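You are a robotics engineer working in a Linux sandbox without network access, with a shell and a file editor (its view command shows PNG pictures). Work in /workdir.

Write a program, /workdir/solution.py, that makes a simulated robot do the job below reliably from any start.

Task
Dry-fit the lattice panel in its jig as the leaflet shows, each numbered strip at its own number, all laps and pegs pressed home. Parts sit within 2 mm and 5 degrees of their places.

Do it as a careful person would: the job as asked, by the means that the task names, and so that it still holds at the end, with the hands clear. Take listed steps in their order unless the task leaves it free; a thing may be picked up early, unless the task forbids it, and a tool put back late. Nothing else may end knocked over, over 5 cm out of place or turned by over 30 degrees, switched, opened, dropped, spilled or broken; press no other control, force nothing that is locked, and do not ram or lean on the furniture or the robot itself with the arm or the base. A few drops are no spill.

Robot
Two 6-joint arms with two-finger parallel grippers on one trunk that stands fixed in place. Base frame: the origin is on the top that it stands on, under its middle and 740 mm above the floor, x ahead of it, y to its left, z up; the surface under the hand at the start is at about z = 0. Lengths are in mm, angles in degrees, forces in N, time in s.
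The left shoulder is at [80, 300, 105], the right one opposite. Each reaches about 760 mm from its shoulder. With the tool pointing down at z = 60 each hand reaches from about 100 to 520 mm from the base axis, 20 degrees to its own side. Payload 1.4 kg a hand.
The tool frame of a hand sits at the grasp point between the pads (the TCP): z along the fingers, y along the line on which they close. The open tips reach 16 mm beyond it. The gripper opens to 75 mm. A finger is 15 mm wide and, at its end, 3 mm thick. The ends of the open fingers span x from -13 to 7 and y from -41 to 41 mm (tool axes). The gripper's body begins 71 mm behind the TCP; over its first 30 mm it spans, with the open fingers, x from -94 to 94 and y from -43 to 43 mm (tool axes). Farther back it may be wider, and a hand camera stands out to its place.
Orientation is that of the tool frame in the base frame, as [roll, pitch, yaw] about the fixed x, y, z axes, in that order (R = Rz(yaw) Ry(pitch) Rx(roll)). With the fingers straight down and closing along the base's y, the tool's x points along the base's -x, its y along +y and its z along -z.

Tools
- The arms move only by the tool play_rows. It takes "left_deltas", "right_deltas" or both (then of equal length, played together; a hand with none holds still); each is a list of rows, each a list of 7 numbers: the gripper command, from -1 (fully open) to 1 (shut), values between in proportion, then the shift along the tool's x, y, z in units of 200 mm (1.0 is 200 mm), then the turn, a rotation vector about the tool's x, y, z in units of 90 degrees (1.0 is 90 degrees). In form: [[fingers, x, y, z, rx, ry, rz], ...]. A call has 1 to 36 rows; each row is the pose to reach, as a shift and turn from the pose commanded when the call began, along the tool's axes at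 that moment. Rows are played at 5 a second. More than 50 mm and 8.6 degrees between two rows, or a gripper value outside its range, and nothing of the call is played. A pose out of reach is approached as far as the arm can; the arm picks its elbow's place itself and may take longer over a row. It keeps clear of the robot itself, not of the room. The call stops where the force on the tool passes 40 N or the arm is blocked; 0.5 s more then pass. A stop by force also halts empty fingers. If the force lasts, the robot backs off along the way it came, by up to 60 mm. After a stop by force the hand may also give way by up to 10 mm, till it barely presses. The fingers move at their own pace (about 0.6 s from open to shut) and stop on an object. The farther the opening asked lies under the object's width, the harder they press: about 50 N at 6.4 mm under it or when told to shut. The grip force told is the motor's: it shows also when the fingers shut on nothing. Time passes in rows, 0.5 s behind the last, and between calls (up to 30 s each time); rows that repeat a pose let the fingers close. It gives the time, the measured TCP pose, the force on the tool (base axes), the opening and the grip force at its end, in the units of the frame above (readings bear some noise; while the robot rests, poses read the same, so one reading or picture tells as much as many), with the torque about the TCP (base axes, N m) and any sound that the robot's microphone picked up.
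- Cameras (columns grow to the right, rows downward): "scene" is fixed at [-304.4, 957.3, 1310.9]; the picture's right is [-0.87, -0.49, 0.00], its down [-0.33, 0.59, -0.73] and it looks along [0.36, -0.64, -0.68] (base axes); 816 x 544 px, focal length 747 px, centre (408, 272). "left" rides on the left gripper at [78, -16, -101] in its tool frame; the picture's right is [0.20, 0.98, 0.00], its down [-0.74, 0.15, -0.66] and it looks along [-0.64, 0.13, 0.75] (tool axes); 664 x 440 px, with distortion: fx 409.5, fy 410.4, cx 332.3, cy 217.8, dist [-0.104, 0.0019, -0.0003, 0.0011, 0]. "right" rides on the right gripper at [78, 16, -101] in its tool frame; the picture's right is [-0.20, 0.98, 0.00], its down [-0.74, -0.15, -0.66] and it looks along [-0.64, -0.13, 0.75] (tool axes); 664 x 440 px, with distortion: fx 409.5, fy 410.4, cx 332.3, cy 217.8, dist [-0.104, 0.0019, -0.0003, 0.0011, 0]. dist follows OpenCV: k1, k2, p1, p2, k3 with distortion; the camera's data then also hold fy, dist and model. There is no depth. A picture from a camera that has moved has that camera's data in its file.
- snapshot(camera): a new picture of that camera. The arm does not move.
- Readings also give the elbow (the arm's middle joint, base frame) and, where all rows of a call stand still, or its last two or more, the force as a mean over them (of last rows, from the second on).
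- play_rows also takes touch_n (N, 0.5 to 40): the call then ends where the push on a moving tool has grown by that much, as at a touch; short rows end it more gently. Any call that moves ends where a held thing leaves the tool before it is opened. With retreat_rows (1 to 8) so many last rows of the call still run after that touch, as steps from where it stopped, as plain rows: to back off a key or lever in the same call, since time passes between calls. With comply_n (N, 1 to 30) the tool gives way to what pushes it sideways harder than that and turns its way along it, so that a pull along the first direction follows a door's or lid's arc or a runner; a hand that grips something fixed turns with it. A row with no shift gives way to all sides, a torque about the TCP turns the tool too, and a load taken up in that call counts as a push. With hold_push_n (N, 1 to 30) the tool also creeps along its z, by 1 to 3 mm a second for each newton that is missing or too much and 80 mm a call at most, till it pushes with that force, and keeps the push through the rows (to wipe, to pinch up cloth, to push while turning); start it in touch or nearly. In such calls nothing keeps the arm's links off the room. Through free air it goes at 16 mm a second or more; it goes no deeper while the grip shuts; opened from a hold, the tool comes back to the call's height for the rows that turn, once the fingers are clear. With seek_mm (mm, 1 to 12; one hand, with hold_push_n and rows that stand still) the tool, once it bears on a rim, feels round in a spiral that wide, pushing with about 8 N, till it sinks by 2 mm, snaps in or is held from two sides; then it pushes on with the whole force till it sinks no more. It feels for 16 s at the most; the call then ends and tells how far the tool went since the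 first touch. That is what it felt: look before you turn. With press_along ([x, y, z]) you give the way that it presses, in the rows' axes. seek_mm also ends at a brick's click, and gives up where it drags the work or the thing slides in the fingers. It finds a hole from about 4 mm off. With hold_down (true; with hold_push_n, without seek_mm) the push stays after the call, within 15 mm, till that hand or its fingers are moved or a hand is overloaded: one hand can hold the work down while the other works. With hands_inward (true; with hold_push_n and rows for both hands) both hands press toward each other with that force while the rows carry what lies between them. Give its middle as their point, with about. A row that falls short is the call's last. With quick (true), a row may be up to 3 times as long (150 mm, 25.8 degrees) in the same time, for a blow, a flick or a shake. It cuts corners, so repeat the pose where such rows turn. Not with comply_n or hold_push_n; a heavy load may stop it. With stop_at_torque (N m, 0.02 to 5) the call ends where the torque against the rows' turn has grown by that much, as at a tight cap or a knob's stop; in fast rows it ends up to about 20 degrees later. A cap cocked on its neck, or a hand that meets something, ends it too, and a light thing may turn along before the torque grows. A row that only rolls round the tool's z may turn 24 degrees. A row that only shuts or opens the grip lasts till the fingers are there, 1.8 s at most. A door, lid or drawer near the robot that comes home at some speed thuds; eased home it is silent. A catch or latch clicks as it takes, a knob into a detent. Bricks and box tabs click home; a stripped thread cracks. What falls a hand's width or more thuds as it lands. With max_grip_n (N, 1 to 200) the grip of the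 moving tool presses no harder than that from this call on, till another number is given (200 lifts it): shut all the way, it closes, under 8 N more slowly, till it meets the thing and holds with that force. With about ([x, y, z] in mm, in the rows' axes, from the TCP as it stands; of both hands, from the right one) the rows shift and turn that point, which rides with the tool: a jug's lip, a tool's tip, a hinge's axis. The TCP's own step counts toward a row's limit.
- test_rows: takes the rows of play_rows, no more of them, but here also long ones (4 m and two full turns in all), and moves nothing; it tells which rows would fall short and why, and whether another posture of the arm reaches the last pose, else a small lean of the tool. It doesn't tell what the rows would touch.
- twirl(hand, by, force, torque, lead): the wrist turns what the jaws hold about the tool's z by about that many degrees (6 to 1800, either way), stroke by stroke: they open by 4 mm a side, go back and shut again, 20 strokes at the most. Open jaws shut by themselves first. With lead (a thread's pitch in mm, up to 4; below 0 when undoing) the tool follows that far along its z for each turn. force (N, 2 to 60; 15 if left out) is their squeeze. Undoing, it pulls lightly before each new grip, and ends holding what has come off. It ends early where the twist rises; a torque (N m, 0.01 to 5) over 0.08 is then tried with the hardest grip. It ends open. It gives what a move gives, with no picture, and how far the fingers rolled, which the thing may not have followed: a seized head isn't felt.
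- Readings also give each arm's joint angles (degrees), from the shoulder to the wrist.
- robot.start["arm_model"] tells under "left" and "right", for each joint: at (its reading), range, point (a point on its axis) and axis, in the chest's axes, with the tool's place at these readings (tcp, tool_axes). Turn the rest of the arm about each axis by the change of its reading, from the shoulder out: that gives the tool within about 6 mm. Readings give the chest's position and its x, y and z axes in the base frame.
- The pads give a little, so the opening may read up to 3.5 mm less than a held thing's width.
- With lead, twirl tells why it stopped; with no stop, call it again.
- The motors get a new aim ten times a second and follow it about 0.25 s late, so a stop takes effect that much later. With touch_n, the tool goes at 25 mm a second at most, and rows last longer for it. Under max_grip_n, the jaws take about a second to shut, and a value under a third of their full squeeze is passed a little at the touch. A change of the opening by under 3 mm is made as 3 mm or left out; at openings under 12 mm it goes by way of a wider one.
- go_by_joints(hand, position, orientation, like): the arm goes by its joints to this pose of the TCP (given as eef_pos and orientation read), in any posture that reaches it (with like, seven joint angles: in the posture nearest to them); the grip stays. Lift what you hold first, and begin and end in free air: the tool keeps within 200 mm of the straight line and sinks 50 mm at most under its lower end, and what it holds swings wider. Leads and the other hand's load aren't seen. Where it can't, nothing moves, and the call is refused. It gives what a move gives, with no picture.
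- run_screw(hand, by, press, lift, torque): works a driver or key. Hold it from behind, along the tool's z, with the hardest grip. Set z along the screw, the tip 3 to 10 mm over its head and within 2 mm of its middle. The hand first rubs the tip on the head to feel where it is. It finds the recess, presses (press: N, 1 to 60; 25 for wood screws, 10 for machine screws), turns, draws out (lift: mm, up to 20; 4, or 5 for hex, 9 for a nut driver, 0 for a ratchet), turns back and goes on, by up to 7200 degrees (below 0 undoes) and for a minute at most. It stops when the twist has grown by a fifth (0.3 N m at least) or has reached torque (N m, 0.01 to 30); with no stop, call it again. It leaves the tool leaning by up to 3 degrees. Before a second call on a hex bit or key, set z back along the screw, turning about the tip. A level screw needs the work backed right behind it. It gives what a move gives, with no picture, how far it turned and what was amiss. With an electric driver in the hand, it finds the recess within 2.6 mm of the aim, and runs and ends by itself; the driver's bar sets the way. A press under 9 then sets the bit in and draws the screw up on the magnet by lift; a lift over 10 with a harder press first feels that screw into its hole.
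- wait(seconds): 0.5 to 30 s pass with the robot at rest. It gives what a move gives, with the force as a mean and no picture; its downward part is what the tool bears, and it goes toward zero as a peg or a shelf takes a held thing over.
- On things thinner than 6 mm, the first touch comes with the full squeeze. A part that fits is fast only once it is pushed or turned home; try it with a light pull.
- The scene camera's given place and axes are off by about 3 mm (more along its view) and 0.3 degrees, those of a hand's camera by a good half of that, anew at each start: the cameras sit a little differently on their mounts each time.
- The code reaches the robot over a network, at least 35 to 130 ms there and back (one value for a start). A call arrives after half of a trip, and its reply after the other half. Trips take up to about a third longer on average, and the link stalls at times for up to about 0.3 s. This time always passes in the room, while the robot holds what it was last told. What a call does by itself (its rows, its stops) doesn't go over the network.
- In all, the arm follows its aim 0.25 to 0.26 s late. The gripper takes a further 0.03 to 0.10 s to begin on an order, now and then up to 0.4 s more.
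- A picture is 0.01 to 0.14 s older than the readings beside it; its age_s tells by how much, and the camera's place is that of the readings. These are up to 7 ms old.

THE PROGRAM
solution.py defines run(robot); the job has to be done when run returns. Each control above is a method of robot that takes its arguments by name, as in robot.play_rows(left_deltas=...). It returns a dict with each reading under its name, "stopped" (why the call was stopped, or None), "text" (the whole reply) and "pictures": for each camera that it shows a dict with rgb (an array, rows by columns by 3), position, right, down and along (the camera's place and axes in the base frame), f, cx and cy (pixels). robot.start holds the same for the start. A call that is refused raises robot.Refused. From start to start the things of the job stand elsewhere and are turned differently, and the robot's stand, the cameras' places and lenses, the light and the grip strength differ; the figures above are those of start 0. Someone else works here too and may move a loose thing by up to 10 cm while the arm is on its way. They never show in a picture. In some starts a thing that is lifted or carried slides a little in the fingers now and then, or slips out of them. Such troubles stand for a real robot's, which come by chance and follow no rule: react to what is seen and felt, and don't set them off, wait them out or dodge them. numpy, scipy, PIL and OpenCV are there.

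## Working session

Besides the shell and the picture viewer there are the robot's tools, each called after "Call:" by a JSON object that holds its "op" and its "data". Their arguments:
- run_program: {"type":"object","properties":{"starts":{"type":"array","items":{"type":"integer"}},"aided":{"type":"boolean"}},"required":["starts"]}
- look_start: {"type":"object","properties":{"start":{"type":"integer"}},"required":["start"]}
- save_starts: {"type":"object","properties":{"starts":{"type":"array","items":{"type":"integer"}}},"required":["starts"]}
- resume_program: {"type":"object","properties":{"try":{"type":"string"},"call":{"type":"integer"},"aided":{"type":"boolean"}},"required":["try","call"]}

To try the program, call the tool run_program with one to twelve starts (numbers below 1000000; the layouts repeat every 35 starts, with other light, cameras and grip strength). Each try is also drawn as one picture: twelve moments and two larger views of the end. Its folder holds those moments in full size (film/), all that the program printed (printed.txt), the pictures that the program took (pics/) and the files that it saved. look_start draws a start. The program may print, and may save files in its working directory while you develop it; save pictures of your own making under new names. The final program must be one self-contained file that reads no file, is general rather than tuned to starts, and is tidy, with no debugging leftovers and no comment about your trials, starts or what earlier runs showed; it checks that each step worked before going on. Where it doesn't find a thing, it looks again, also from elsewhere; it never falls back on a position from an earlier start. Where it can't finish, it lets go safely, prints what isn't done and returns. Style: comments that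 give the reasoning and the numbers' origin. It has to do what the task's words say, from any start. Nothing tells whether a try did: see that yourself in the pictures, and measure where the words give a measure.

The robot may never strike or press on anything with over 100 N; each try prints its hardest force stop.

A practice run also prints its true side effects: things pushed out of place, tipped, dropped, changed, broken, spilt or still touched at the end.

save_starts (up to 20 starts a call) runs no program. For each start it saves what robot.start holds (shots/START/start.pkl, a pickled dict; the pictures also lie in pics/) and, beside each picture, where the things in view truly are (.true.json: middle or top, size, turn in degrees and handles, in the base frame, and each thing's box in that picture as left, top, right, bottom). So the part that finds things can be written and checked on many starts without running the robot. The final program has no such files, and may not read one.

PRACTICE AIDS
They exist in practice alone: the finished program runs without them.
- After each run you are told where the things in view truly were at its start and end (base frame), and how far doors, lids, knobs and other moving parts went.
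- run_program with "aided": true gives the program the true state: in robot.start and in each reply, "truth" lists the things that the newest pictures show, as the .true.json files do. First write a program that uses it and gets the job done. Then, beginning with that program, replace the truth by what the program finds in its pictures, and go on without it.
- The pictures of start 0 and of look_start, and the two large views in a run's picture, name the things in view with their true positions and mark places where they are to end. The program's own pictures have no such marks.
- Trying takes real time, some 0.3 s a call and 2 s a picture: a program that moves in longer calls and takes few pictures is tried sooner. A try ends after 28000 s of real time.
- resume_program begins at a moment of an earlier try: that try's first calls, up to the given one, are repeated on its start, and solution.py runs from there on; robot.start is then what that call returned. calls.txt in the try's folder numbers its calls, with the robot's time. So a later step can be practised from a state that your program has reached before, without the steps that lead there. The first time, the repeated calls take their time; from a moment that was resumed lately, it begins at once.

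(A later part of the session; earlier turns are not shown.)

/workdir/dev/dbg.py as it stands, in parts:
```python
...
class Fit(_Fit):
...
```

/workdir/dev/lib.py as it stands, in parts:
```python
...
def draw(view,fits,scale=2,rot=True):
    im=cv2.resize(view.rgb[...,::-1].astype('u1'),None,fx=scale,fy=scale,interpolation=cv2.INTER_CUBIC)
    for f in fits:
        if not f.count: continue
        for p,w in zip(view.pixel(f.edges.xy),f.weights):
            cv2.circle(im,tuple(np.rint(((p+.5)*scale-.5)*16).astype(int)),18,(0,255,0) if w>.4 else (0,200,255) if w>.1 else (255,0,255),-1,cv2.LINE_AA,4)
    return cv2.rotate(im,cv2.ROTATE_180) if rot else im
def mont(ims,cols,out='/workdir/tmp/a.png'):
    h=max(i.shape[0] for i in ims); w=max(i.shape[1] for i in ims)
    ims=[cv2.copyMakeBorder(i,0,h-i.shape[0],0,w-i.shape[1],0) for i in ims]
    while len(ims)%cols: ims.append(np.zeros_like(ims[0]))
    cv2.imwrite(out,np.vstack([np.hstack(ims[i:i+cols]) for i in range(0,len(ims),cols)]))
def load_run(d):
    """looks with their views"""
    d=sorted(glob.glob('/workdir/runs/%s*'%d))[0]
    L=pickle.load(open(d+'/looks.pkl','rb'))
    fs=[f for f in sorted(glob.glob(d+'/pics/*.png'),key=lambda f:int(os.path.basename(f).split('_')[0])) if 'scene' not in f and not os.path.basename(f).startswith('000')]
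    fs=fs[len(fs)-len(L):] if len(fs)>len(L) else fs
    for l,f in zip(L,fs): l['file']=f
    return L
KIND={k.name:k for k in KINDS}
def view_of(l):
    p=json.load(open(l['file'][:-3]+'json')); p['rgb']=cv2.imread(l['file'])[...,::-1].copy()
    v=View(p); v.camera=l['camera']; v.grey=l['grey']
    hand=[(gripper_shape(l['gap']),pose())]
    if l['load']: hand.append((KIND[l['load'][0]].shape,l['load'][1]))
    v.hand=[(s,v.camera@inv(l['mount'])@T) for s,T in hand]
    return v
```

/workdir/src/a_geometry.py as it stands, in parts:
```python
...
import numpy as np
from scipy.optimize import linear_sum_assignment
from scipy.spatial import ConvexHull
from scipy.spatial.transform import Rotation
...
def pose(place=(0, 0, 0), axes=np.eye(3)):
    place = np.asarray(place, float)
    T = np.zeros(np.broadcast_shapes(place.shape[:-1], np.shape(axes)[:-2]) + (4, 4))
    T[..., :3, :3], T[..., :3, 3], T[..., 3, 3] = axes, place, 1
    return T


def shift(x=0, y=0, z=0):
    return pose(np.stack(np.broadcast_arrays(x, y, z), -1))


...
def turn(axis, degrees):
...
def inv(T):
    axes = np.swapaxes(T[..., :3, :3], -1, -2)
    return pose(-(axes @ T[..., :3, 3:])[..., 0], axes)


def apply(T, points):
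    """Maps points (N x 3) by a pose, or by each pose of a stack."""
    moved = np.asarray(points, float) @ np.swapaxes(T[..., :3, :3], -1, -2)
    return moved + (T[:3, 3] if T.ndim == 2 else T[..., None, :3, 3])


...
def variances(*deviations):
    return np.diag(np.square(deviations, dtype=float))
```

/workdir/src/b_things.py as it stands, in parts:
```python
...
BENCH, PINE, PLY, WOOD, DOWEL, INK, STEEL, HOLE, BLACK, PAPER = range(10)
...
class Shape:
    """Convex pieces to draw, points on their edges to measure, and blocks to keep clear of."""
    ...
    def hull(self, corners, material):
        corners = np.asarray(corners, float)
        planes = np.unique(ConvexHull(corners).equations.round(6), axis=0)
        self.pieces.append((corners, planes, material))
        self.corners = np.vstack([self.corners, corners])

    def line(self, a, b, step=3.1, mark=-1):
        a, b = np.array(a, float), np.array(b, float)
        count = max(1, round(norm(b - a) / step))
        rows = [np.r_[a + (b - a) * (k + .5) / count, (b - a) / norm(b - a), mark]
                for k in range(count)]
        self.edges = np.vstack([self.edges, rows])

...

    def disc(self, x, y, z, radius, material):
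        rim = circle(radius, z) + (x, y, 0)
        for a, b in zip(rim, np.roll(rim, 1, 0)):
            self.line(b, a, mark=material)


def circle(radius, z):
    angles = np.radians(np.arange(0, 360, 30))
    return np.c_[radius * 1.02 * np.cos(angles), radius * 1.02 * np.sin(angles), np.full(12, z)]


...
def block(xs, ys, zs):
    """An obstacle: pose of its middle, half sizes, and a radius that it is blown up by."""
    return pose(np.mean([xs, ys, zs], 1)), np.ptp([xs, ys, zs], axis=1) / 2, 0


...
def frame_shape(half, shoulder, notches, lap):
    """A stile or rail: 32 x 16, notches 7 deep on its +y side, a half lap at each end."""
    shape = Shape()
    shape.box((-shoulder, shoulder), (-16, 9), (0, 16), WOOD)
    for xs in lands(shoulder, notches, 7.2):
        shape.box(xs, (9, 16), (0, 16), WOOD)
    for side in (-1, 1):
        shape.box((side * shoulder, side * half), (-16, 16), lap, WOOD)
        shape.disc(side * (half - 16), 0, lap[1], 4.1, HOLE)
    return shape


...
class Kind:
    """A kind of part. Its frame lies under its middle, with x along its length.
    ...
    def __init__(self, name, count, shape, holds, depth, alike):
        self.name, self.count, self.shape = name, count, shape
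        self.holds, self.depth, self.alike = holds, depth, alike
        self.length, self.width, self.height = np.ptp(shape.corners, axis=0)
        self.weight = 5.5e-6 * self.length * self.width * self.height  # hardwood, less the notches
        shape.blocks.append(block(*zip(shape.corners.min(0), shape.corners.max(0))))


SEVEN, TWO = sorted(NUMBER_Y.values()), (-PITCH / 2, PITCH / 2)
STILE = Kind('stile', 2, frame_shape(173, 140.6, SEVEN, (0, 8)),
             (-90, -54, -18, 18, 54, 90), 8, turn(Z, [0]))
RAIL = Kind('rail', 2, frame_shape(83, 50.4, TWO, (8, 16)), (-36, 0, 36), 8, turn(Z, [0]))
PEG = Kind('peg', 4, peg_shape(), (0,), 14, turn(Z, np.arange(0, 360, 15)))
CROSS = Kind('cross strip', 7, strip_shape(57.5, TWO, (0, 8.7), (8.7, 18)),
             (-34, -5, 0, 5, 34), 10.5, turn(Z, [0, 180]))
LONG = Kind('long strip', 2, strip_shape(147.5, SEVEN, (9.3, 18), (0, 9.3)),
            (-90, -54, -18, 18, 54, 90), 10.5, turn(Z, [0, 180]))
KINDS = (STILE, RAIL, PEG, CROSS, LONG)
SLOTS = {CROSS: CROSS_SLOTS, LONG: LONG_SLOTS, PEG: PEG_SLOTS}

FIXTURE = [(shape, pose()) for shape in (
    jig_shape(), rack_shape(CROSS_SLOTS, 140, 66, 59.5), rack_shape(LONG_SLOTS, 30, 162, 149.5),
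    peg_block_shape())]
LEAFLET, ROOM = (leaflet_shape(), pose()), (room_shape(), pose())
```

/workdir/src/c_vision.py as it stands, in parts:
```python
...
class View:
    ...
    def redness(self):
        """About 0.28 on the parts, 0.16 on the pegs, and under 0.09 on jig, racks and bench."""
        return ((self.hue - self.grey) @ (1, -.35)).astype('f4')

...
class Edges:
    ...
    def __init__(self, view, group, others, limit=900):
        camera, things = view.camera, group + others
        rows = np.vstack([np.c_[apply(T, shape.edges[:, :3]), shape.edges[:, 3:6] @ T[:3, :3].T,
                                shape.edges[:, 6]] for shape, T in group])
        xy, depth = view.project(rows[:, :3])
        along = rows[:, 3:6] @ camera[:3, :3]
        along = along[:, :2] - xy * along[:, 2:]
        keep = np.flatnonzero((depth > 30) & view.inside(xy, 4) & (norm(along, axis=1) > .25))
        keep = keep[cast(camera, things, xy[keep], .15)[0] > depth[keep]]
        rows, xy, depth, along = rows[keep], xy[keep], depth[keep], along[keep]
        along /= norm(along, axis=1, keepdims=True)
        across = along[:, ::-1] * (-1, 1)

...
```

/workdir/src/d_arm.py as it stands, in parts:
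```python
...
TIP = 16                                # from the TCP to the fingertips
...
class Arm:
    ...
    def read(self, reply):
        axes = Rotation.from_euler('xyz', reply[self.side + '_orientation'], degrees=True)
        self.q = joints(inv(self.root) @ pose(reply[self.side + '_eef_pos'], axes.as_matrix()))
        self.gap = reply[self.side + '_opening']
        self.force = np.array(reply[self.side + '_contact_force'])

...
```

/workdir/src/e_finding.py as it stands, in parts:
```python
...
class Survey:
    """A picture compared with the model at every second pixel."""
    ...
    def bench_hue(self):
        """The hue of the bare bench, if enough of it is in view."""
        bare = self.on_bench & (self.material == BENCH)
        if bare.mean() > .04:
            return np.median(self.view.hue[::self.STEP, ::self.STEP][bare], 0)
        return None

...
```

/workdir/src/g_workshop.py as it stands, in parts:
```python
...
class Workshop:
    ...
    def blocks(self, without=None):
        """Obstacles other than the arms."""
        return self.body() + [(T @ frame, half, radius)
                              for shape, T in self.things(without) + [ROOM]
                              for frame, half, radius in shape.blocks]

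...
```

View /workdir/tmp/a.png

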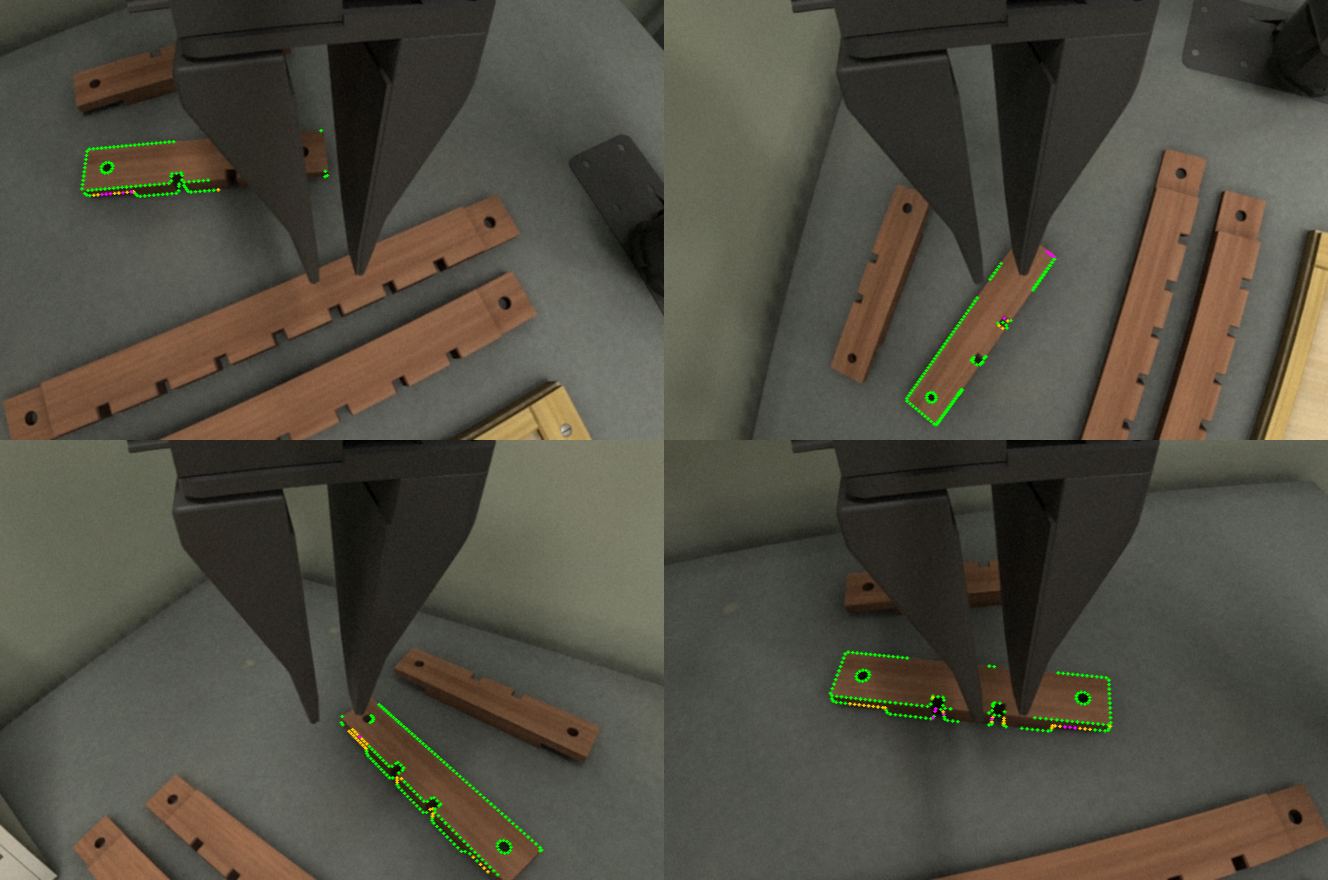

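```bash
cd /workdir && grep -v "look right\|look left\|refit\|gripped" runs/027_start13/log.txt | cut -c1-330 | awk '!/^ck/' | sed -n '10,48p'; echo ...;  grep -v "look right\|look left\|refit\|gripped" runs/027_start13/log.txt | cut -c1-400 | awk '!/^ck/' | grep -A22 "long strip" | head -36
```

```text
    92 seating
    92 plan 1.13 rail right [ -2.32   0.    24.71   0.   170.     0.  ] [ 153.68 -368.9     0.4    -0.29   -0.14    5.89] -> goal [   0. -157.   12.    0.    0.    0.]
    102 in hand [ 0.38 -0.24  0.17  0.03 -0.04  0.01] 0.77 98 | [ 0.29 -0.23  0.24  0.03 -0.03  0.02] 0.77 98
    104 in hand [-0.08 -0.03  0.17  0.01  0.07  0.03] 0.7 92 | [-0.18 -0.02  0.26  0.02  0.09  0.02] 0.7 92
    sink 4 -3.0,0.0,7.7 >0.9,0.0,7.7 t1.0,0.0,2.1 P-1.3,-0.4,0.3
    118 plan 1.5 rail right [   2.32    0.     24.71 -179.32    0.     15.69] [ 112.42 -468.33    2.43   -0.5     0.2   179.08] -> goal [  0. 157.  12.   0.   0. 180.]
    127 in hand [-0.17  0.29  0.13 -0.07 -0.43 -0.15] 0.75 97 | [-0.14  0.27  0.21 -0.07 -0.48 -0.16] 0.77 97
    130 in hand [ 0.06  0.06  0.06  0.02 -0.03  0.06] 0.48 69 | [ 0.16  0.03  0.22  0.02 -0.1   0.03] 0.48 68
Trying again, as the rail is stuck 6 mm over its place.
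    sink 10 3.3,-0.3,10.3 >-7.8,-4.7,10.3 t-12.9,-5.0,6.5 ~-7.2,-0.1,5.3 ~-7.8,0.2,5.1 ~-7.5,0.2,5.0 ~-8.0,-0.2,5.0 ~-4.7,0.9,6.0 ~-6.1,0.4,5.9 p-4.8,-0.7,5.8
    149 in hand [ 0.1  -0.32  0.08  0.02  0.22  0.06] 0.47 75 | [ 0.14 -0.34  0.15  0.02  0.2   0.05] 0.47 75
Trying again, as the rail is stuck 6 mm over its place.
    sink 10 2.7,-1.1,9.9 >-12.4,-4.9,9.6 t-16.0,-5.1,7.2 ~-10.2,-0.6,5.2 ~-7.5,-0.1,5.0 ~-6.9,-0.1,5.5 ~-8.8,-0.8,5.3 ~-6.0,1.0,5.7 ~-8.2,-0.3,5.3 p-5.0,-0.2,5.8
    168 in hand [ 0.06 -0.04  0.1  -0.01  0.28 -0.04] 0.43 87 | [ 0.06 -0.03  0.11 -0.01  0.3  -0.03] 0.41 91
Setback: the rail is stuck 6 mm over its place.
    sink 9 2.2,-0.3,10.1 >-12.3,-3.7,9.2 t-15.6,-2.9,6.7 ~-8.7,-0.3,5.5 ~-6.6,0.2,5.7 ~-8.1,0.6,5.8 ~-8.8,-0.9,6.0 ~-4.3,-1.0,6.2 p-3.1,-1.6,6.1
    186 in hand [-0.13  0.04 -0.13 -0.03  0.28  0.02] 0.79 97 | [-0.18  0.05 -0.22 -0.02  0.33  0.03] 0.79 97
    191 down [-0.8   0.19  0.49  0.1   0.18  0.04] [ 0.6 -1.   3.8]
    194 plan 1.34 rail right [   0.25    0.     24.   -180.      0.      0.  ] [ -77.43 -321.78   -0.      0.      0.    135.04] -> goal [  0. 157.  12.   0.   0. 180.]
    203 in hand [ 0.37 -0.02 -0.1  -0.09  0.33 -0.14] 0.82 91 | [ 0.35 -0.01 -0.19 -0.07  0.41 -0.13] 0.82 91
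    205 in hand [-0.07 -0.01 -0.01 -0.03 -0.01 -0.01] 0.39 85 | [-0.59 -0.09  0.51  0.02 -0.77 -0.12] 0.41 86
Trying again, as the rail is stuck 6 mm over its place.
    sink 9 2.8,-0.3,10.4 >-10.9,-2.4,10.0 t-16.4,-4.8,7.1 ~-8.0,-1.9,6.6 ~-6.3,-0.1,6.1 ~-3.2,-0.2,6.3 ~-6.0,-0.2,5.9 ~-4.9,1.4,6.2 p-4.5,1.3,6.4
    223 in hand [-0.41  0.21  0.11 -0.04  0.45  0.05] 0.5 67 | [-0.92  0.22  0.31  0.03  0.02 -0.02] 0.52 66
Trying again, as the rail is stuck 5 mm over its place.
    sink 9 -2.4,-0.2,10.1 >10.1,1.3,11.3 t18.9,1.7,6.7 ~12.3,2.3,6.3 ~12.0,1.6,5.8 ~11.2,1.7,5.7 ~11.3,1.8,5.5 ~11.3,0.5,5.8 p10.3,0.9,5.4
    241 in hand [ 0.25  0.13 -0.26 -0.04 -0.81  0.11] 0.49 64 | [-0.67  0.12  0.07  0.03 -1.79 -0.05] 0.51 66
Setback: the rail is stuck 5 mm over its place.
    sink 11 -2.3,1.2,6.4 >2.3,2.0,7.1 t3.1,1.7,7.5 ~3.3,1.6,8.2 ~7.5,-1.1,8.7 ~3.9,1.6,9.1 ~6.2,1.3,6.7 ~10.1,1.5,5.3 ~8.4,0.5,5.2 ~7.2,0.7,5.4 p6.7,1.6,4.9
    261 in hand [ 0.14 -0.03  0.2   0.02 -1.29 -0.  ] 0.73 91 | [-0.07 -0.05  0.4  -0.02 -1.72 -0.07] 0.77 92
    266 down [-0.4   0.97  0.99  0.06  0.08 -0.08] [-0.2  0.5  4. ]
    269 plan 2.75 rail right [ -33.68    0.     24.71 -179.32    0.     15.69] [ -42.58 -347.1    -0.      0.      0.    164.92] -> goal [  0. 157.  12.   0.   0. 180.]
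    278 in hand [ 0.65  0.29  0.16 -0.05  0.32  0.28] 0.75 78 | [ 0.68  0.28  0.2  -0.04  0.38  0.29] 0.75 78
    280 in hand [-0.15  0.03 -0.01 -0.01 -0.   -0.04] 0.47 67 | [ 0.16 -0.1   0.45 -0.02 -0.4  -0.19] 0.45 73
Trying again, as the rail is stuck 6 mm over its place.
    sink 9 2.4,0.3,10.6 >-13.3,-4.3,8.6 t-15.6,-4.0,6.5 ~-11.6,-2.3,6.5 ~-6.2,0.7,6.2 ~-6.6,1.4,6.1 ~-7.4,-0.6,5.8 ~-9.8,-0.3,5.9 p-9.6,-0.6,6.2
    298 in hand [-0.05  0.07 -0.18 -0.04 -0.51  0.11] 0.4 73 | [-0.03  0.04  0.01 -0.03 -1.15 -0.05] 0.43 75
Trying again, as the rail is stuck 6 mm over its place.
    sink 9 2.9,0.6,10.2 >-10.7,-3.4,8.1 t-16.5,-3.8,6.2 ~-11.1,-0.6,5.6 ~-9.6,-0.6,5.1 ~-8.2,-1.1,5.4 ~-8.7,-1.5,5.6 ~-8.9,1.7,5.8 p-7.7,0.5,6.0
...
    763 plan 1.63 long strip right [-20.1    0.    24.21   0.   170.     0.  ] [151.   0.   7.   0.   0.  90.] -> goal [18.  0. 12.  0.  0. 90.]
    772 in hand [-0.62 -0.14  0.09 -0.04  0.1   0.09] 0.41 54 | [-1.56  0.01  1.19 -0.02  0.54 -0.04] 0.38 55
    774 in hand [-0.16  0.05 -0.02 -0.06 -0.02 -0.01] 0.27 47 | [-0.87  0.17  0.48 -0.04  0.33 -0.07] 0.28 48
    sink 6 -0.8,0.9,18.9 v-0.4,0.0,15.3 ~-0.3,0.4,10.5 v0.5,-0.1,6.4 ~-0.4,0.2,1.1 P-0.3,0.1,-0.7
    788 plan 1.94 long strip right [-20.1    0.    24.21   0.   170.     0.  ] [189.   0.   7.   0.   0.  90.] -> goal [-18.   0.  12.   0.   0.  90.]
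    797 in hand [-0.22 -0.15  0.03 -0.01  0.03  0.02] 0.37 53 | [ 1.68  1.72  8.65  0.41  3.74 -0.51] 0.5 55
    799 in hand [-1.18 -0.18 -0.11 -0.01  0.02  0.54] 0.26 49 | [ 0.16 -0.74 -3.66  0.05 -0.32  0.43] 0.31 49
Trying again, as the long strip is stuck 8 mm over its place.
    sink 21 -0.1,-0.4,25.8 v0.3,-0.8,25.4 ~-0.4,-1.4,25.9 ~0.5,0.8,24.4 ~0.6,1.2,22.5 ~1.1,1.5,19.3 ~1.2,1.0,17.0 ~-0.0,0.8,13.4 v1.9,1.4,9.7 v2.0,1.3,7.9 ~1.4,0.7,8.3 ~0.8,0.1,8.2 ~0.3,-0.1,8.1 ~0.7,0.7,8.1 ~0.7,0.8,8.1 p2.0,1.0,8.1 ~0.4,0.6,8.2 ~0.0,0.2,8.3 ~0.9,0.5,8.2 p1.5,0.1,8.3 ~0.9,-0.2,8.2
    828 in hand [-0.27 -0.34 -0.15  0.04  0.02  0.86] 0.29 48 | [ 0.81 -1.07 -4.12  0.06  1.82  0.48] 0.35 47
Trying again, as the long strip is stuck 8 mm over its place.
    sink 20 -0.2,0.7,20.5 v0.1,0.8,19.9 ~-0.1,0.7,20.2 ~-0.8,0.4,20.1 ~-0.2,0.7,20.1 ~-0.4,1.0,20.1 ~1.2,1.1,17.2 p0.9,1.8,8.0 v1.2,2.0,7.9 ~0.4,1.6,7.7 ~0.3,1.1,7.8 ~1.1,0.6,7.8 ~0.8,0.5,7.8 ~0.9,0.6,8.0 p1.4,1.0,7.8 ~0.2,0.2,7.8 ~0.8,0.5,8.0 ~0.4,0.2,7.9 p1.5,0.4,7.9 ~1.0,0.5,8.1
    857 in hand [-0.75 -0.41 -0.12  0.03 -0.03  0.6 ] 0.25 46 | [ 0.68 -0.9  -3.22  0.06  1.39  0.52] 0.3 50
Setback: the long strip is stuck 7 mm over its place.
    sink 22 -1.4,0.8,22.1 v-0.8,1.4,19.5 ~-1.2,1.7,19.8 ~-1.4,1.2,19.9 ~-1.0,1.6,20.0 ~-0.6,1.4,20.0 ~-0.1,0.9,19.7 p-0.8,0.6,20.0 ~1.8,1.5,16.7 ~0.8,1.4,12.4 v2.6,1.0,7.5 ~1.9,0.3,7.8 ~1.0,0.4,7.7 ~0.5,-0.5,7.7 ~0.7,-0.1,7.7 ~-0.2,-0.4,7.6 p1.5,0.6,7.6 ~-0.4,-0.0,7.6 ~-0.0,-0.5,7.7 ~0.2,0.8,7.5 p1.3,0.9,7.7 ~0.4,0.5,7.4
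    888 in hand [-2.34 -0.83 -0.19 -0.13 -0.18  0.11] 0.25 55 | [ 3.83 -1.7  -5.2  -0.26 -1.09  0.51] 0.54 55
    893 down [ 1.07  0.33  4.47  0.23 -0.25 -0.19] [0.2 0.2 0.3]
Setback: something is in the way of the long strip.
    898 in hand [ 0.98  0.02 -0.2  -0.28 -0.16  0.03] 0.67 56 | [ 2.52 -0.21 -1.84 -0.18 -0.38  0.13] 0.7 54
    903 down [ 3.53 -0.75  2.52 -0.26 -1.    0.17] [ 1.7 -0.1  3.3]
    906 plan 1.89 long strip right [ 14.2    0.    24.42   0.   160.     0.  ] [  34.57 -318.55   -0.     -0.     -0.    -14.83] -> goal [-18.   0.  12.   0.   0.  90.]
    915 in hand [-1.56 -0.4  -0.05 -0.16 -0.1  -0.11] 0.68 57 | [-2.56 -0.35  0.3  -0.13 -0.77 -0.  ] 0.71 55
    917 in hand [-0.04  0.02  0.08 -0.01  0.1  -0.05] 0.24 48 | [ 2.36  0.56  1.98  0.01  1.37 -0.19] 0.3 47
    sink 7 0.2,0.9,20.5 v1.4,-0.2,14.2 v1.7,-0.6,12.8 ~1.3,-0.2,9.4 v0.9,-0.4,3.2 v0.8,-0.5,-0.7 P1.6,-0.5,-0.8
    951 seating st[-0.5 -0.1]0.2 st[-0.2 -0.4]0.2 ra[-0.5 -0.2]0.2 ra[-0.2 -0.2]0.1 pe[0.7 0.8]0.7 pe[-0.2 -0.2]0.5 pe[0. 0.]4.2 pe[-0.2 -0.2]0.6 cr[-0.   0.1]0.3 cr[-0.1  0.1]0.2 cr[-0.  -0.2]0.3 cr[0. 0.]0.2 cr[-0.1  0. ]0.2 cr[-0. -0.]0.2 cr[ 0.2 -0.1]0.3 lo[-0.1  0.1]0.2 lo[ 0.1 -0.2]0.3
    960 tamped peg 0 -0.76
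    962 seating
The panel is fitted.
END calls 966 pics 124 cpu 66
```

```bash
cd /workdir && cat > tmp/m3.py <<'E'
exec(open('/workdir/dev/lib.py').read())
L=load_run(sys.argv[1]); ims=[]
for l in L:
    if l['n'] in map(int,sys.argv[2:]):
        v=view_of(l); seat=l['load'][1]
        things=FIXTURE+[LEAFLET]+[(KIND[k].shape,p) for k,p,f in l['parts'] if p is not None]
        pinch = pose((0, 0, TIP - 4), seat[:3, :3]); frame = v.camera @ inv(l['mount']) @ pinch
        fits=[Fit(v, v.hand[1:], v.hand[:1] + things, frame, variances(along, .4, down, .2, swing, .25)) for along, down, swing in ((1.2, .25, .3), (2.5, 2.5, 3.5))]
        for f in fits: print(l['n'],f.x,f.share,f.count); ims.append((255*(draw(v,[f],2)[100:,300:1000]/255)**.7).astype('u1'))
mont([cv2.resize(i,None,fx=.55,fy=.55,interpolation=cv2.INTER_AREA) for i in ims],4)
E
OMP_NUM_THREADS=1 python3 tmp/m3.py 027_start13 772 774 797 917
```

```text
772 [-0.57 -0.12  0.09 -0.03  0.1   0.09] 0.40499193618695817 54
772 [-1.58  0.03  1.2  -0.02  0.49 -0.04] 0.37875541453306527 55
774 [-0.18 -0.   -0.01 -0.05 -0.01 -0.  ] 0.2695271826138276 47
774 [-0.93  0.14  0.65 -0.03  0.26 -0.07] 0.2788326211131937 48
797 [-0.2  -0.14  0.03 -0.01  0.03  0.02] 0.37535333932541715 53
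797 [ 1.69  1.73  8.62  0.41  3.72 -0.52] 0.5008448381211055 55
917 [-0.03  0.03  0.07 -0.01  0.09 -0.05] 0.24456702122710883 48
917 [ 2.43  0.58  1.96  0.01  1.34 -0.18] 0.3013149130438386 47
```

View /workdir/tmp/a.png

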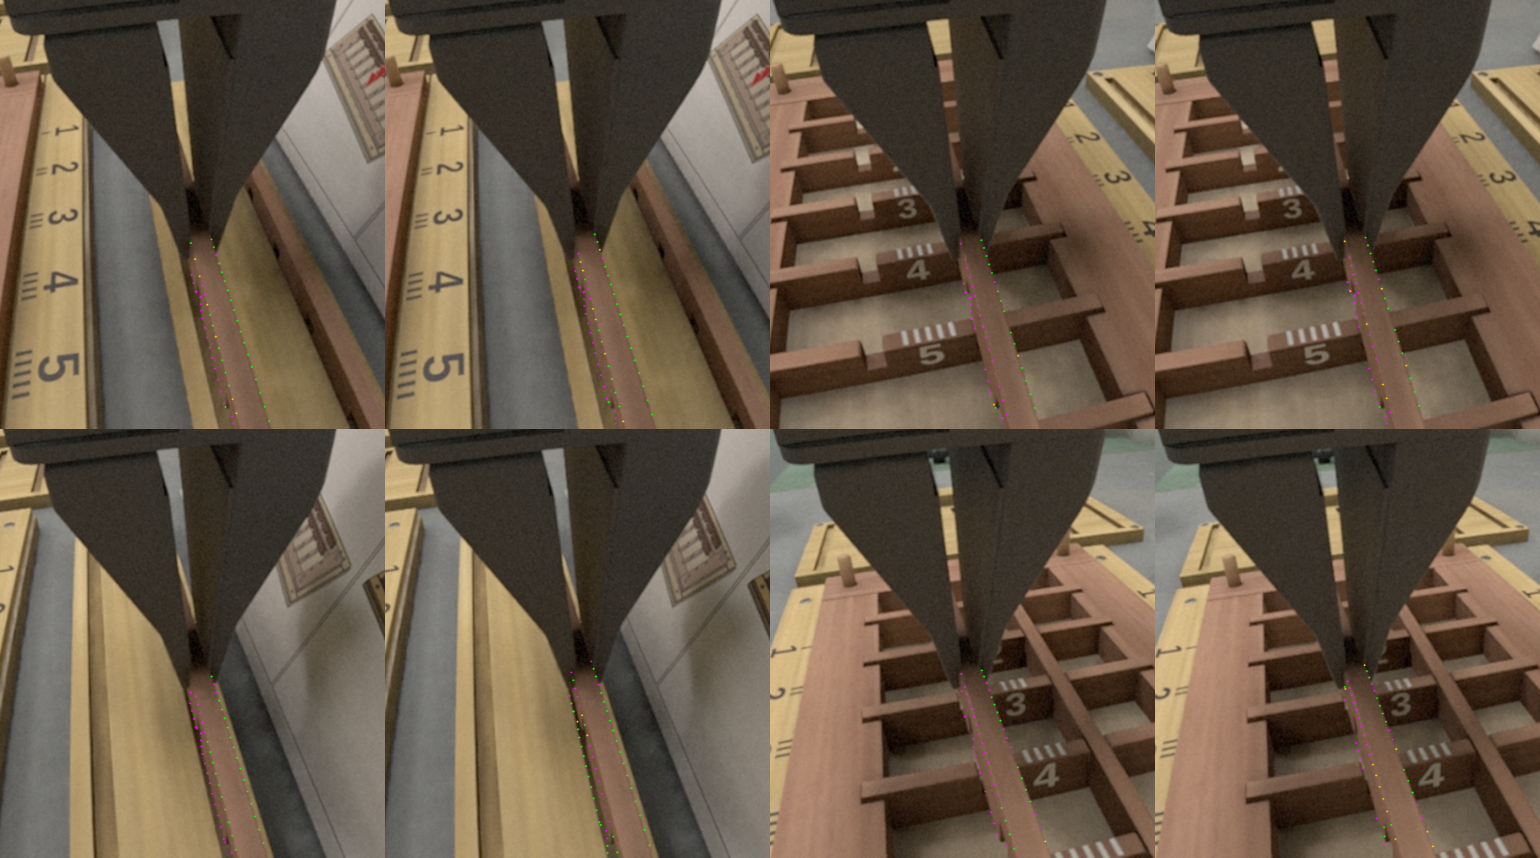

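```bash
cd /workdir && cat src/f_planning.py && cat dev/mock.py
```

```text
# ------------------------------------------------------------------------------------------------
# Planning: room for the arm, ways through it, places to look from, and grasps
# ------------------------------------------------------------------------------------------------

SWAY = np.array([1, 1, .8, .5, .5, .4])  # how much a degree of each joint moves things about


class Space:
    """The obstacles for one arm."""

    def __init__(self, arm, blocks):
        self.arm = arm
        frames, self.halves, self.radii = (np.array(a) for a in zip(*blocks))
        self.frames = inv(frames)

    def distance(self, points):
        """From each point (N x 3) to the nearest obstacle."""
        nearest = np.full(len(points), 200.)
        low, high = points.min(0), points.max(0)
        middles = apply(self.frames, [(low + high) / 2])[:, 0]
        close = (norm(np.maximum(np.abs(middles) - self.halves, 0), axis=1) - self.radii
                 < norm(high - low) / 2 + 120)
        for frame, half, radius in zip(self.frames[close], self.halves[close], self.radii[close]):
            beyond = np.abs(points @ frame[:3, :3].T + frame[:3, 3]) - half
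            deepest = np.maximum(np.maximum(beyond[:, 0], beyond[:, 1]), beyond[:, 2])
            outside = np.maximum(beyond, 0)
            away = np.sqrt(np.einsum('ij,ij->i', outside, outside)) + np.minimum(deepest, 0)
            nearest = np.minimum(nearest, away - radius)
        return nearest

    def clearance(self, q, opening, load=None):
        """The least gap around arm, hand and load (kind, pose in the tool), for stacked q."""
        calibration = self.arm.calibration
        frames = [calibration.root @ T for T in links(calibration.true_joints(q))]
        hand = hand_balls(self.arm.side, opening)
        if load:
            hand = np.vstack([hand, part_balls(*load)])
        groups = [(frames[5], hand)] + [(frames[k], np.array(b)) for k, b in LINK_BALLS.items()]
        least = np.full(len(q), 200.)
        for frame, balls in groups:
            middles = apply(frame, balls[:, :3])
            gaps = self.distance(middles.reshape(-1, 3)).reshape(len(q), -1) - balls[:, 3]
            least = np.minimum(least, gaps.min(1))
        # The hand against the arm's own foot and upper arm.
        for frame, zs, radius in ((frames[0], (-105, 0), 42), (frames[1], (0, UPPER_ARM), 48)):
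            local = apply(inv(frame) @ frames[5], hand[:, :3])
            local[..., 2] -= local[..., 2].clip(*zs)
            least = np.minimum(least, (norm(local, axis=2) - hand[:, 3]).min(1) - radius)
        return least

    def route(self, goal, opening, load, margin):
        """Waypoints from where the arm is to goal; None if no way is found."""
        ends = np.array([self.arm.plan, goal])
        end_tools, end_gaps = links(ends)[-1], self.clearance(ends, opening, load)
        if end_gaps[1] < 0:
            return None

        def walk(a, b):
            """The postures from a toward b as far as they have room, and whether that is all."""
            q = np.linspace(a, b, int(np.abs(b - a) @ SWAY / 2) + 3)
            # The full margin can't be had at ends that lie close to something; it is built up.
            away = norm(links(q)[-1][:, None, :3, 3] - end_tools[:, :3, 3], axis=2)
            needed = np.minimum((np.minimum(end_gaps, margin) - 1 + .08 * away).min(1), margin)
            roomy = self.clearance(q, opening, load) >= needed
            return q[:max(roomy.argmin(), 1)] if not roomy.all() else q, roomy.all()

        def ways():
            """Straight, over the top, folded up, and along random trees grown from both ends."""
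            yield list(ends)
            for height in (30, 60, 90, 120):
                yield [ends[0], *(raised(q, height) for q in ends), goal]
            yield [ends[0], *(folded(q) for q in ends), goal]
            trees = [[ends[0]]], [[goal]]
            for attempt in range(400):
                own, other = trees[attempt % 2], trees[1 - attempt % 2]
                branch = own[-1 - int(len(own) * RANDOM.random() ** 2)]
                q = branch[-1]
                lures = raised(q, 150), folded(q), other[0][0]
                aim = q + RANDOM.random() * (lures[RANDOM.integers(3)] - q) \
                    + RANDOM.normal(0, RANDOM.uniform(1, 10), 6) / SWAY ** 2
                steps = walk(q, aim.clip(LOWEST + 3, HIGHEST - 3))[0]
                if len(steps) > 3:
                    own.append(branch + [steps[-2]])
                    nearest = min(other, key=lambda each: np.abs(each[-1] - steps[-2]) @ SWAY)
                    if walk(steps[-2], nearest[-1])[1]:
                        yield (own[-1] + nearest[::-1])[::1 - 2 * (attempt % 2)]

        for way in ways():
            if all(walk(a, b)[1] for a, b in zip(way, way[1:])):
                for k in list(range(len(way) - 2, 0, -1)):
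                    if walk(way[k - 1], way[k + 1])[1]:
                        del way[k]
                return way[1:]
        return None


def raised(q, height):
    """The posture with the wrist so much higher, drawn in where the reach runs out."""
    tool = links(q)[-1]
    inward = -tool[:3, 3] * (1, 1, 0) / norm(tool[:2, 3])
    trials = joints(pose((0, 0, height) + np.arange(0, 200, 10)[:, None] * inward) @ tool)
    usable = trials[:, 2] > LOWEST[2] + 3
    return trials[usable.argmax()].clip(LOWEST + 3, HIGHEST - 3) if usable.any() else q


def folded(q):
    """The parked posture, swung and rolled like q."""
    return np.r_[q[0], PARKED[1:5], q[5]]


def part_balls(kind, T):
    if kind is PEG:
        return np.c_[apply(T, [(0, 0, z) for z in np.linspace(4, 31, 5)]), np.full(5, 4.5)]
    xs = np.linspace(-1, 1, int(kind.length / 14)) * (kind.length / 2 - 6)
    ys, zs, radius = ((-8, 8), (8,), 9.5) if kind.width > kind.height else ((0,), (5, 13), 6)
    middles = list(itertools.product(xs, ys, zs))
    return np.c_[apply(T, middles), np.full(len(middles), radius)]


def viewpoints(arm, view, points, weights, distances, opening):
    """Postures that show weighted points, and how well: nothing hidden, from above and near."""
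    count = 5000
    targets = points[RANDOM.choice(len(points), count, p=weights / weights.sum())]
    targets[::2] = weights @ points / weights.sum()
    root = arm.calibration.root
    swing = np.degrees(np.arctan2(*(targets[:, :2] - root[:2, 3]).T[::-1]))
    tools = (turn(Z, swing + RANDOM.uniform(-150, 150, count)) @ turn(X, RANDOM.normal(0, 15, count))
             @ DOWN @ turn(Y, RANDOM.uniform(-35, 35, count)))
    cameras = tools @ arm.calibration.mount
    rays = np.c_[RANDOM.uniform(-.5, .5, count), RANDOM.uniform(-.4, 0, count), np.ones(count)]
    rays *= RANDOM.uniform(*distances, count)[:, None] / norm(rays, axis=1, keepdims=True)
    cameras[:, :3, 3] = targets - (cameras[:, :3, :3] @ rays[..., None])[..., 0]
    q = arm.solve(cameras @ inv(arm.calibration.mount))
    keep = np.flatnonzero(leeway(q) > 5)[:500]
    q, cameras = q[keep], cameras[keep]

    local = apply(inv(cameras), points)
    xy = local[..., :2] / np.maximum(local[..., 2:], 1)
    step = 8
    rays = view.grid(step)
    hand = [(gripper_shape(opening + 4), up(inv(arm.calibration.mount), 1000))]
    hidden = (cast(shift(z=1000), hand, rays.reshape(-1, 2))[3] == 0).reshape(rays.shape[:2])
    column, row = np.moveaxis((view.pixel(xy) / step).round().astype(int), -1, 0)
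    seen = view.inside(xy, 20) & ~hidden[row.clip(0, len(hidden) - 1),
                                         column.clip(0, hidden.shape[1] - 1)]
    distance = norm(local, axis=2)
    steepness = (cameras[:, None, 2, 3] - points[:, 2]) / distance
    quality = ((steepness - .4) / .4).clip(0, 1) * (1.2 * distances[1] / distance).clip(0, 1) ** 3
    return q, (seen * quality) @ weights


def grasps(kind):
    """Tool poses on an upright part, and what speaks against each.

    The fingers close across the part. They may lean along it: leaning outward adds reach.
    """
    tools, costs = [], []
    flips = (0, 180) if len(kind.alike) == 1 else (0,)
    depths = (kind.depth, 5.5) if kind in (CROSS, LONG) else (kind.depth,)
    for hold, lean, flip, depth in itertools.product(kind.holds, range(-20, 41, 10), flips, depths):
        tool = turn(Z, flip) @ DOWN @ turn(Y, -lean)
        tips = apply(tool, [(-6, 0, TIP), (5.5, 0, TIP)])
        # The middle of the pads' contact with the part goes to the hold.
        middle = tips[:, 0].mean() + tool[0, 2] / tool[2, 2] * depth / 2
        tools.append(shift(hold - middle, 0, kind.height - depth - tips[:, 2].min()) @ tool)
        costs.append((lean / 20) ** 2 + (hold / 40) ** 2 + 1.5 * (kind.depth - depth))
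    return np.array(tools), np.array(costs)


HOVER = 32  # lifts a part out of any rack or notch with 15 mm to spare


def strain(arm, tools):
    """What speaks against working at these tool poses; inf if they are out of reach."""
    q = arm.solve(np.stack([tools, up(tools, HOVER + 4)]))
    room = leeway(q).min(0)
    return np.where(room > 3, 12 / np.maximum(room, 3), np.inf), q[0]


exec(open('/workdir/dev/lib.py').read())
def trace(*a): pass
NAMES={'frame stile':STILE,'frame rail':RAIL,'corner peg':PEG,'numbered cross strip':CROSS,'long notched strip':LONG}
class Fake:
    Refused=KeyError
    def __init__(s,n): s.start=pickle.load(open('/workdir/shots/%d/start.pkl'%n,'rb'))
def mock(n,seed=None):
    w=Builder(Fake(n)); w.base=inv(shift(*JIG[n]))
    w.views={name: View(p) for name,p in w.robot.start['pictures'].items()}
    rs=np.random.default_rng(seed)
    for a in w.arms:
        a.calibration=Calibration(w.base@a.root,MOUNTS[a.side]); a.calibration.sightings=[(np.zeros(6),)]*3
        if seed is not None: a.calibration.z=rs.normal(size=30)*.8
        a.q=a.plan=a.aim=w.parking(a); a.adrift=False
        def play(aims,a=a): a.q=a.aim=a.plan; a.gap=a.load[0].kind.width if a.load else a.opening
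        a.play=play
    seen=[]
    for f in glob.glob('/workdir/shots/%d/pics/*.true.json'%n):
        for t in json.load(open(f))['things']:
            k=(t['name'],tuple(t['centre']),t['yaw'])
            if t['name'] in NAMES and k not in seen: seen.append(k)
    for name,c,yaw in seen:
        kind=NAMES[name]; T=w.base@shift(c[0],c[1],round(c[2]-kind.height/2))@turn(Z,yaw)
        for slot in SLOTS.get(kind,[]):
            if norm(slot[:3,3]-T[:3,3])<5: T=slot
        w.missing(kind)[0].pose=T
    for kind,slots in SLOTS.items():
        for slot in slots:
            if w.missing(kind) and not w.taken(slot): w.missing(kind)[0].pose=slot
    for k,p in zip(rs.permutation(7),[p for p in w.parts if p.kind is CROSS]): p.tallies[k]=1
    for step in STEPS[:2]:
        for p,T in zip(w.missing(step.kind),step.places.values()): p.pose=T; p.fitted=True
    def tug(part):
        way=w.plan_tug(part,False) or part.kind in (STILE,RAIL) and w.plan_tug(part,True)
        if way:
            arm,held,op,pull=way; w.travel(arm,arm.solve(up(part.pose@held,HOVER)),op); part.pose=pull@part.pose
        return bool(way)
    w.tug=tug
    w.search=lambda x: True; w.read_numbers=lambda: None
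    return w
def play_out(w,log):
    for _ in range(60):
        step=next((s for s in STEPS if w.open_places(s)),None)
        if step is None: return True
        try:
            move=w.next_move(step)
            if not move: log.append('TUG'); continue
            part,goal,arm,grasp,target=move
            kind=part.kind
            c0,(tool,),(op,)=w.ways_to_hold(arm,part,part.pose,GRASPS[kind][0][[grasp]])
            held=inv(part.pose)@tool
            w.travel(arm,arm.solve(up(tool,HOVER)),op)
            arm.load=part,inv(held); part.pose=None; arm.gap=kind.width
            (c1,),(tool,),_=w.ways_to_hold(arm,part,up(target,2.5),held[None])
            w.travel(arm,arm.solve(up(tool,HOVER-2.5)))
            part.pose=up(tool,-2.5)@inv(held); arm.load=None; part.fitted=target is goal; arm.opening=kind.width+9
            c=c0[0]+c1+GRASPS[kind][1][grasp]
            if target is not goal: log.append('%s:stop'%kind.name[:4])
            if c>9: log.append('%s:%.0f'%(kind.name[:4],c))
            w.setbacks=0
        except Trouble as t:
            log.append('!!'+str(t)); w.setbacks+=1
            for a in w.arms:
                if a.load: a.load[0].pose=a.planned@a.load[1]; a.load[0].pose[2,3]-=HOVER; a.load=None
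            if w.setbacks>1:
                for p in w.parts:
                    if p.kind is step.kind and not p.fitted:
                        log.append('at %s'%untwist(inv(w.base)@p.pose)[[0,1,5]].round())
                for p,T in zip([p for p in w.parts if p.kind is step.kind and not p.fitted],w.open_places(step).values()): p.pose=T; p.fitted=True
                w.setbacks=0
if __name__=='__main__':
    for n in map(int,sys.argv[1:]):
        t=time.time(); log=[]; w=mock(n); play_out(w,log); print(n,JIG[n],'%.0fs'%(time.time()-t),' '.join(log),flush=True)
```

```bash
cd /workdir && cp -r src tmp/src_ctx5 && python3 - <<'E'
import re
p='src/b_things.py'; s=open(p).read()
s=s.replace('''    def disc(self, x, y, z, radius, material):
        rim = circle(radius, z) + (x, y, 0)
        for a, b in zip(rim, np.roll(rim, 1, 0)):
            self.line(b, a, mark=material)
''','''    def disc(self, x, y, z, radius, material, facing=1):
        rim = circle(radius, z)[::facing] + (x, y, 0)
        for a, b in zip(rim, np.roll(rim, 1, 0)):
            self.line(b, a, mark=material)

    def edges_at(self, T):
        return np.c_[apply(T, self.edges[:, :3]), self.edges[:, 3:6] @ T[:3, :3].T,
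                     self.edges[:, 6]]

    def moved(self, T):
        shape = Shape()
        for corners, _, material in self.pieces:
            shape.hull(apply(T, corners), material)
        shape.edges = self.edges_at(T)
        return shape
''')
s=s.replace('''        shape.disc(side * (half - 16), 0, lap[1], 4.1, HOLE)
''','''        for z, facing in zip(lap, (-1, 1)):
            shape.disc(side * (half - 16), 0, z, 4.1, HOLE, facing)
''')
s=s.replace('''        shape.blocks.append(block(*zip(shape.corners.min(0), shape.corners.max(0))))

''','''        shape.blocks.append(block(*zip(shape.corners.min(0), shape.corners.max(0))))
        self.upright, self.origin = self, pose()

    def toppled(self, tumble, depth, alike=(0,), holds=None):
        """The same part as it may lie after a fall; origin is where its upright frame is then."""
        corners = apply(tumble, self.shape.corners)
        low, high = corners.min(0), corners.max(0)
        origin = shift(*-(low + high)[:2] / 2, -low[2]) @ tumble
        kind = Kind(self.name, self.count, self.shape.moved(origin), holds or self.holds, depth,
                    turn(Z, alike))
        kind.upright, kind.origin = self, origin
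        return kind

''',1)
s=s.replace('''KINDS = (STILE, RAIL, PEG, CROSS, LONG)
''','''KINDS = (STILE, RAIL, PEG, CROSS, LONG)
STANCES = [*KINDS, PEG.toppled(turn(Y, 90), 7, (0, 180), (-8, 8)),
           *(kind.toppled(turn(X, roll), 10) for kind in (STILE, RAIL) for roll in (90, 180, 270)),
           *(kind.toppled(turn(X, 90), 5) for kind in (CROSS, LONG)),
           *(kind.toppled(turn(X, 180), 10.5, (0, 180)) for kind in (CROSS, LONG))]
''')
open(p,'w').write(s)
p='src/c_vision.py'; s=open(p).read()
s=s.replace('''        rows = np.vstack([np.c_[apply(T, shape.edges[:, :3]), shape.edges[:, 3:6] @ T[:3, :3].T,
                                shape.edges[:, 6]] for shape, T in group])
''','''        rows = np.vstack([shape.edges_at(T) for shape, T in group])
''')
open(p,'w').write(s)
p='src/a_geometry.py'; s=open(p).read()
s=s.replace('from scipy.optimize import linear_sum_assignment\n','from scipy.ndimage import maximum_filter1d\n')
open(p,'w').write(s)
E
grep -n linear_sum src/*.py
cat > tmp/m4.py <<'E'
exec(open('/workdir/dev/lib.py').read())
# redness statistics per material, to choose a level for pegs
for run in ('027_start5','027_start8','027_start10','027_start12','027_start13','027_start23','027_start7','027_start9'):
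    L=load_run(run); R={BENCH:[],PINE:[],PLY:[],DOWEL:[],WOOD:[]}
    for l in L[3:120:4]:
        if not l['anchored']: continue
        v=view_of(l); things=FIXTURE+[LEAFLET]+[(KIND[k].shape,p) for k,p,f in l['parts'] if p is not None]
        sv=Survey(v,things); g=sv.bench_hue()
        if g is not None: v.grey=g; sv.red=v.redness()[::2,::2]
        for m in R:
            mask=cv2.erode(((sv.material==m)&sv.on_bench&(sv.depth<450)).astype('u1'),np.ones((3,3) if m==DOWEL else (7,7)))>0
            R[m].append(sv.red[mask])
    print(run,*['%s %s'%(n,np.percentile(np.concatenate(R[m]),ps).round(2)) for n,m,ps in (('bench',BENCH,(50,95)),('pine',PINE,(50,95,99)),('ply',PLY,(50,95,99)),('dowel',DOWEL,(10,25,50)),('wood',WOOD,(5,25,50)))])
E
OMP_NUM_THREADS=1 python3 tmp/m4.py
```

```text
027_start5 bench [0.   0.03] pine [0.04 0.12 0.16] ply [0.07 0.09 0.1 ] dowel [0.14 0.15 0.17] wood [0.25 0.27 0.28]
027_start8 bench [0.   0.04] pine [0.04 0.1  0.15] ply [0.07 0.08 0.1 ] dowel [0.14 0.16 0.18] wood [0.24 0.26 0.28]
027_start10 bench [0.   0.04] pine [0.05 0.08 0.28] ply [0.07 0.09 0.09] dowel [0.14 0.15 0.16] wood [0.26 0.27 0.28]
027_start12 bench [0.   0.04] pine [0.05 0.1  0.26] ply [0.07 0.09 0.1 ] dowel [0.13 0.15 0.17] wood [0.25 0.27 0.28]
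027_start13 bench [-0.    0.02] pine [0.05 0.11 0.18] ply [0.07 0.09 0.11] dowel [0.14 0.16 0.17] wood [0.25 0.27 0.29]
027_start23 bench [0.   0.06] pine [0.05 0.17 0.3 ] ply [0.07 0.08 0.09] dowel [0.14 0.15 0.16] wood [0.24 0.27 0.28]
027_start7 bench [-0.    0.27] pine [0.05 0.09 0.27] ply [0.06 0.08 0.09] dowel [0.14 0.15 0.16] wood [0.24 0.27 0.28]
027_start9 bench [-0.    0.02] pine [0.05 0.07 0.26] ply [0.07 0.08 0.08] dowel [0.13 0.14 0.16] wood [0.25 0.27 0.28]
```

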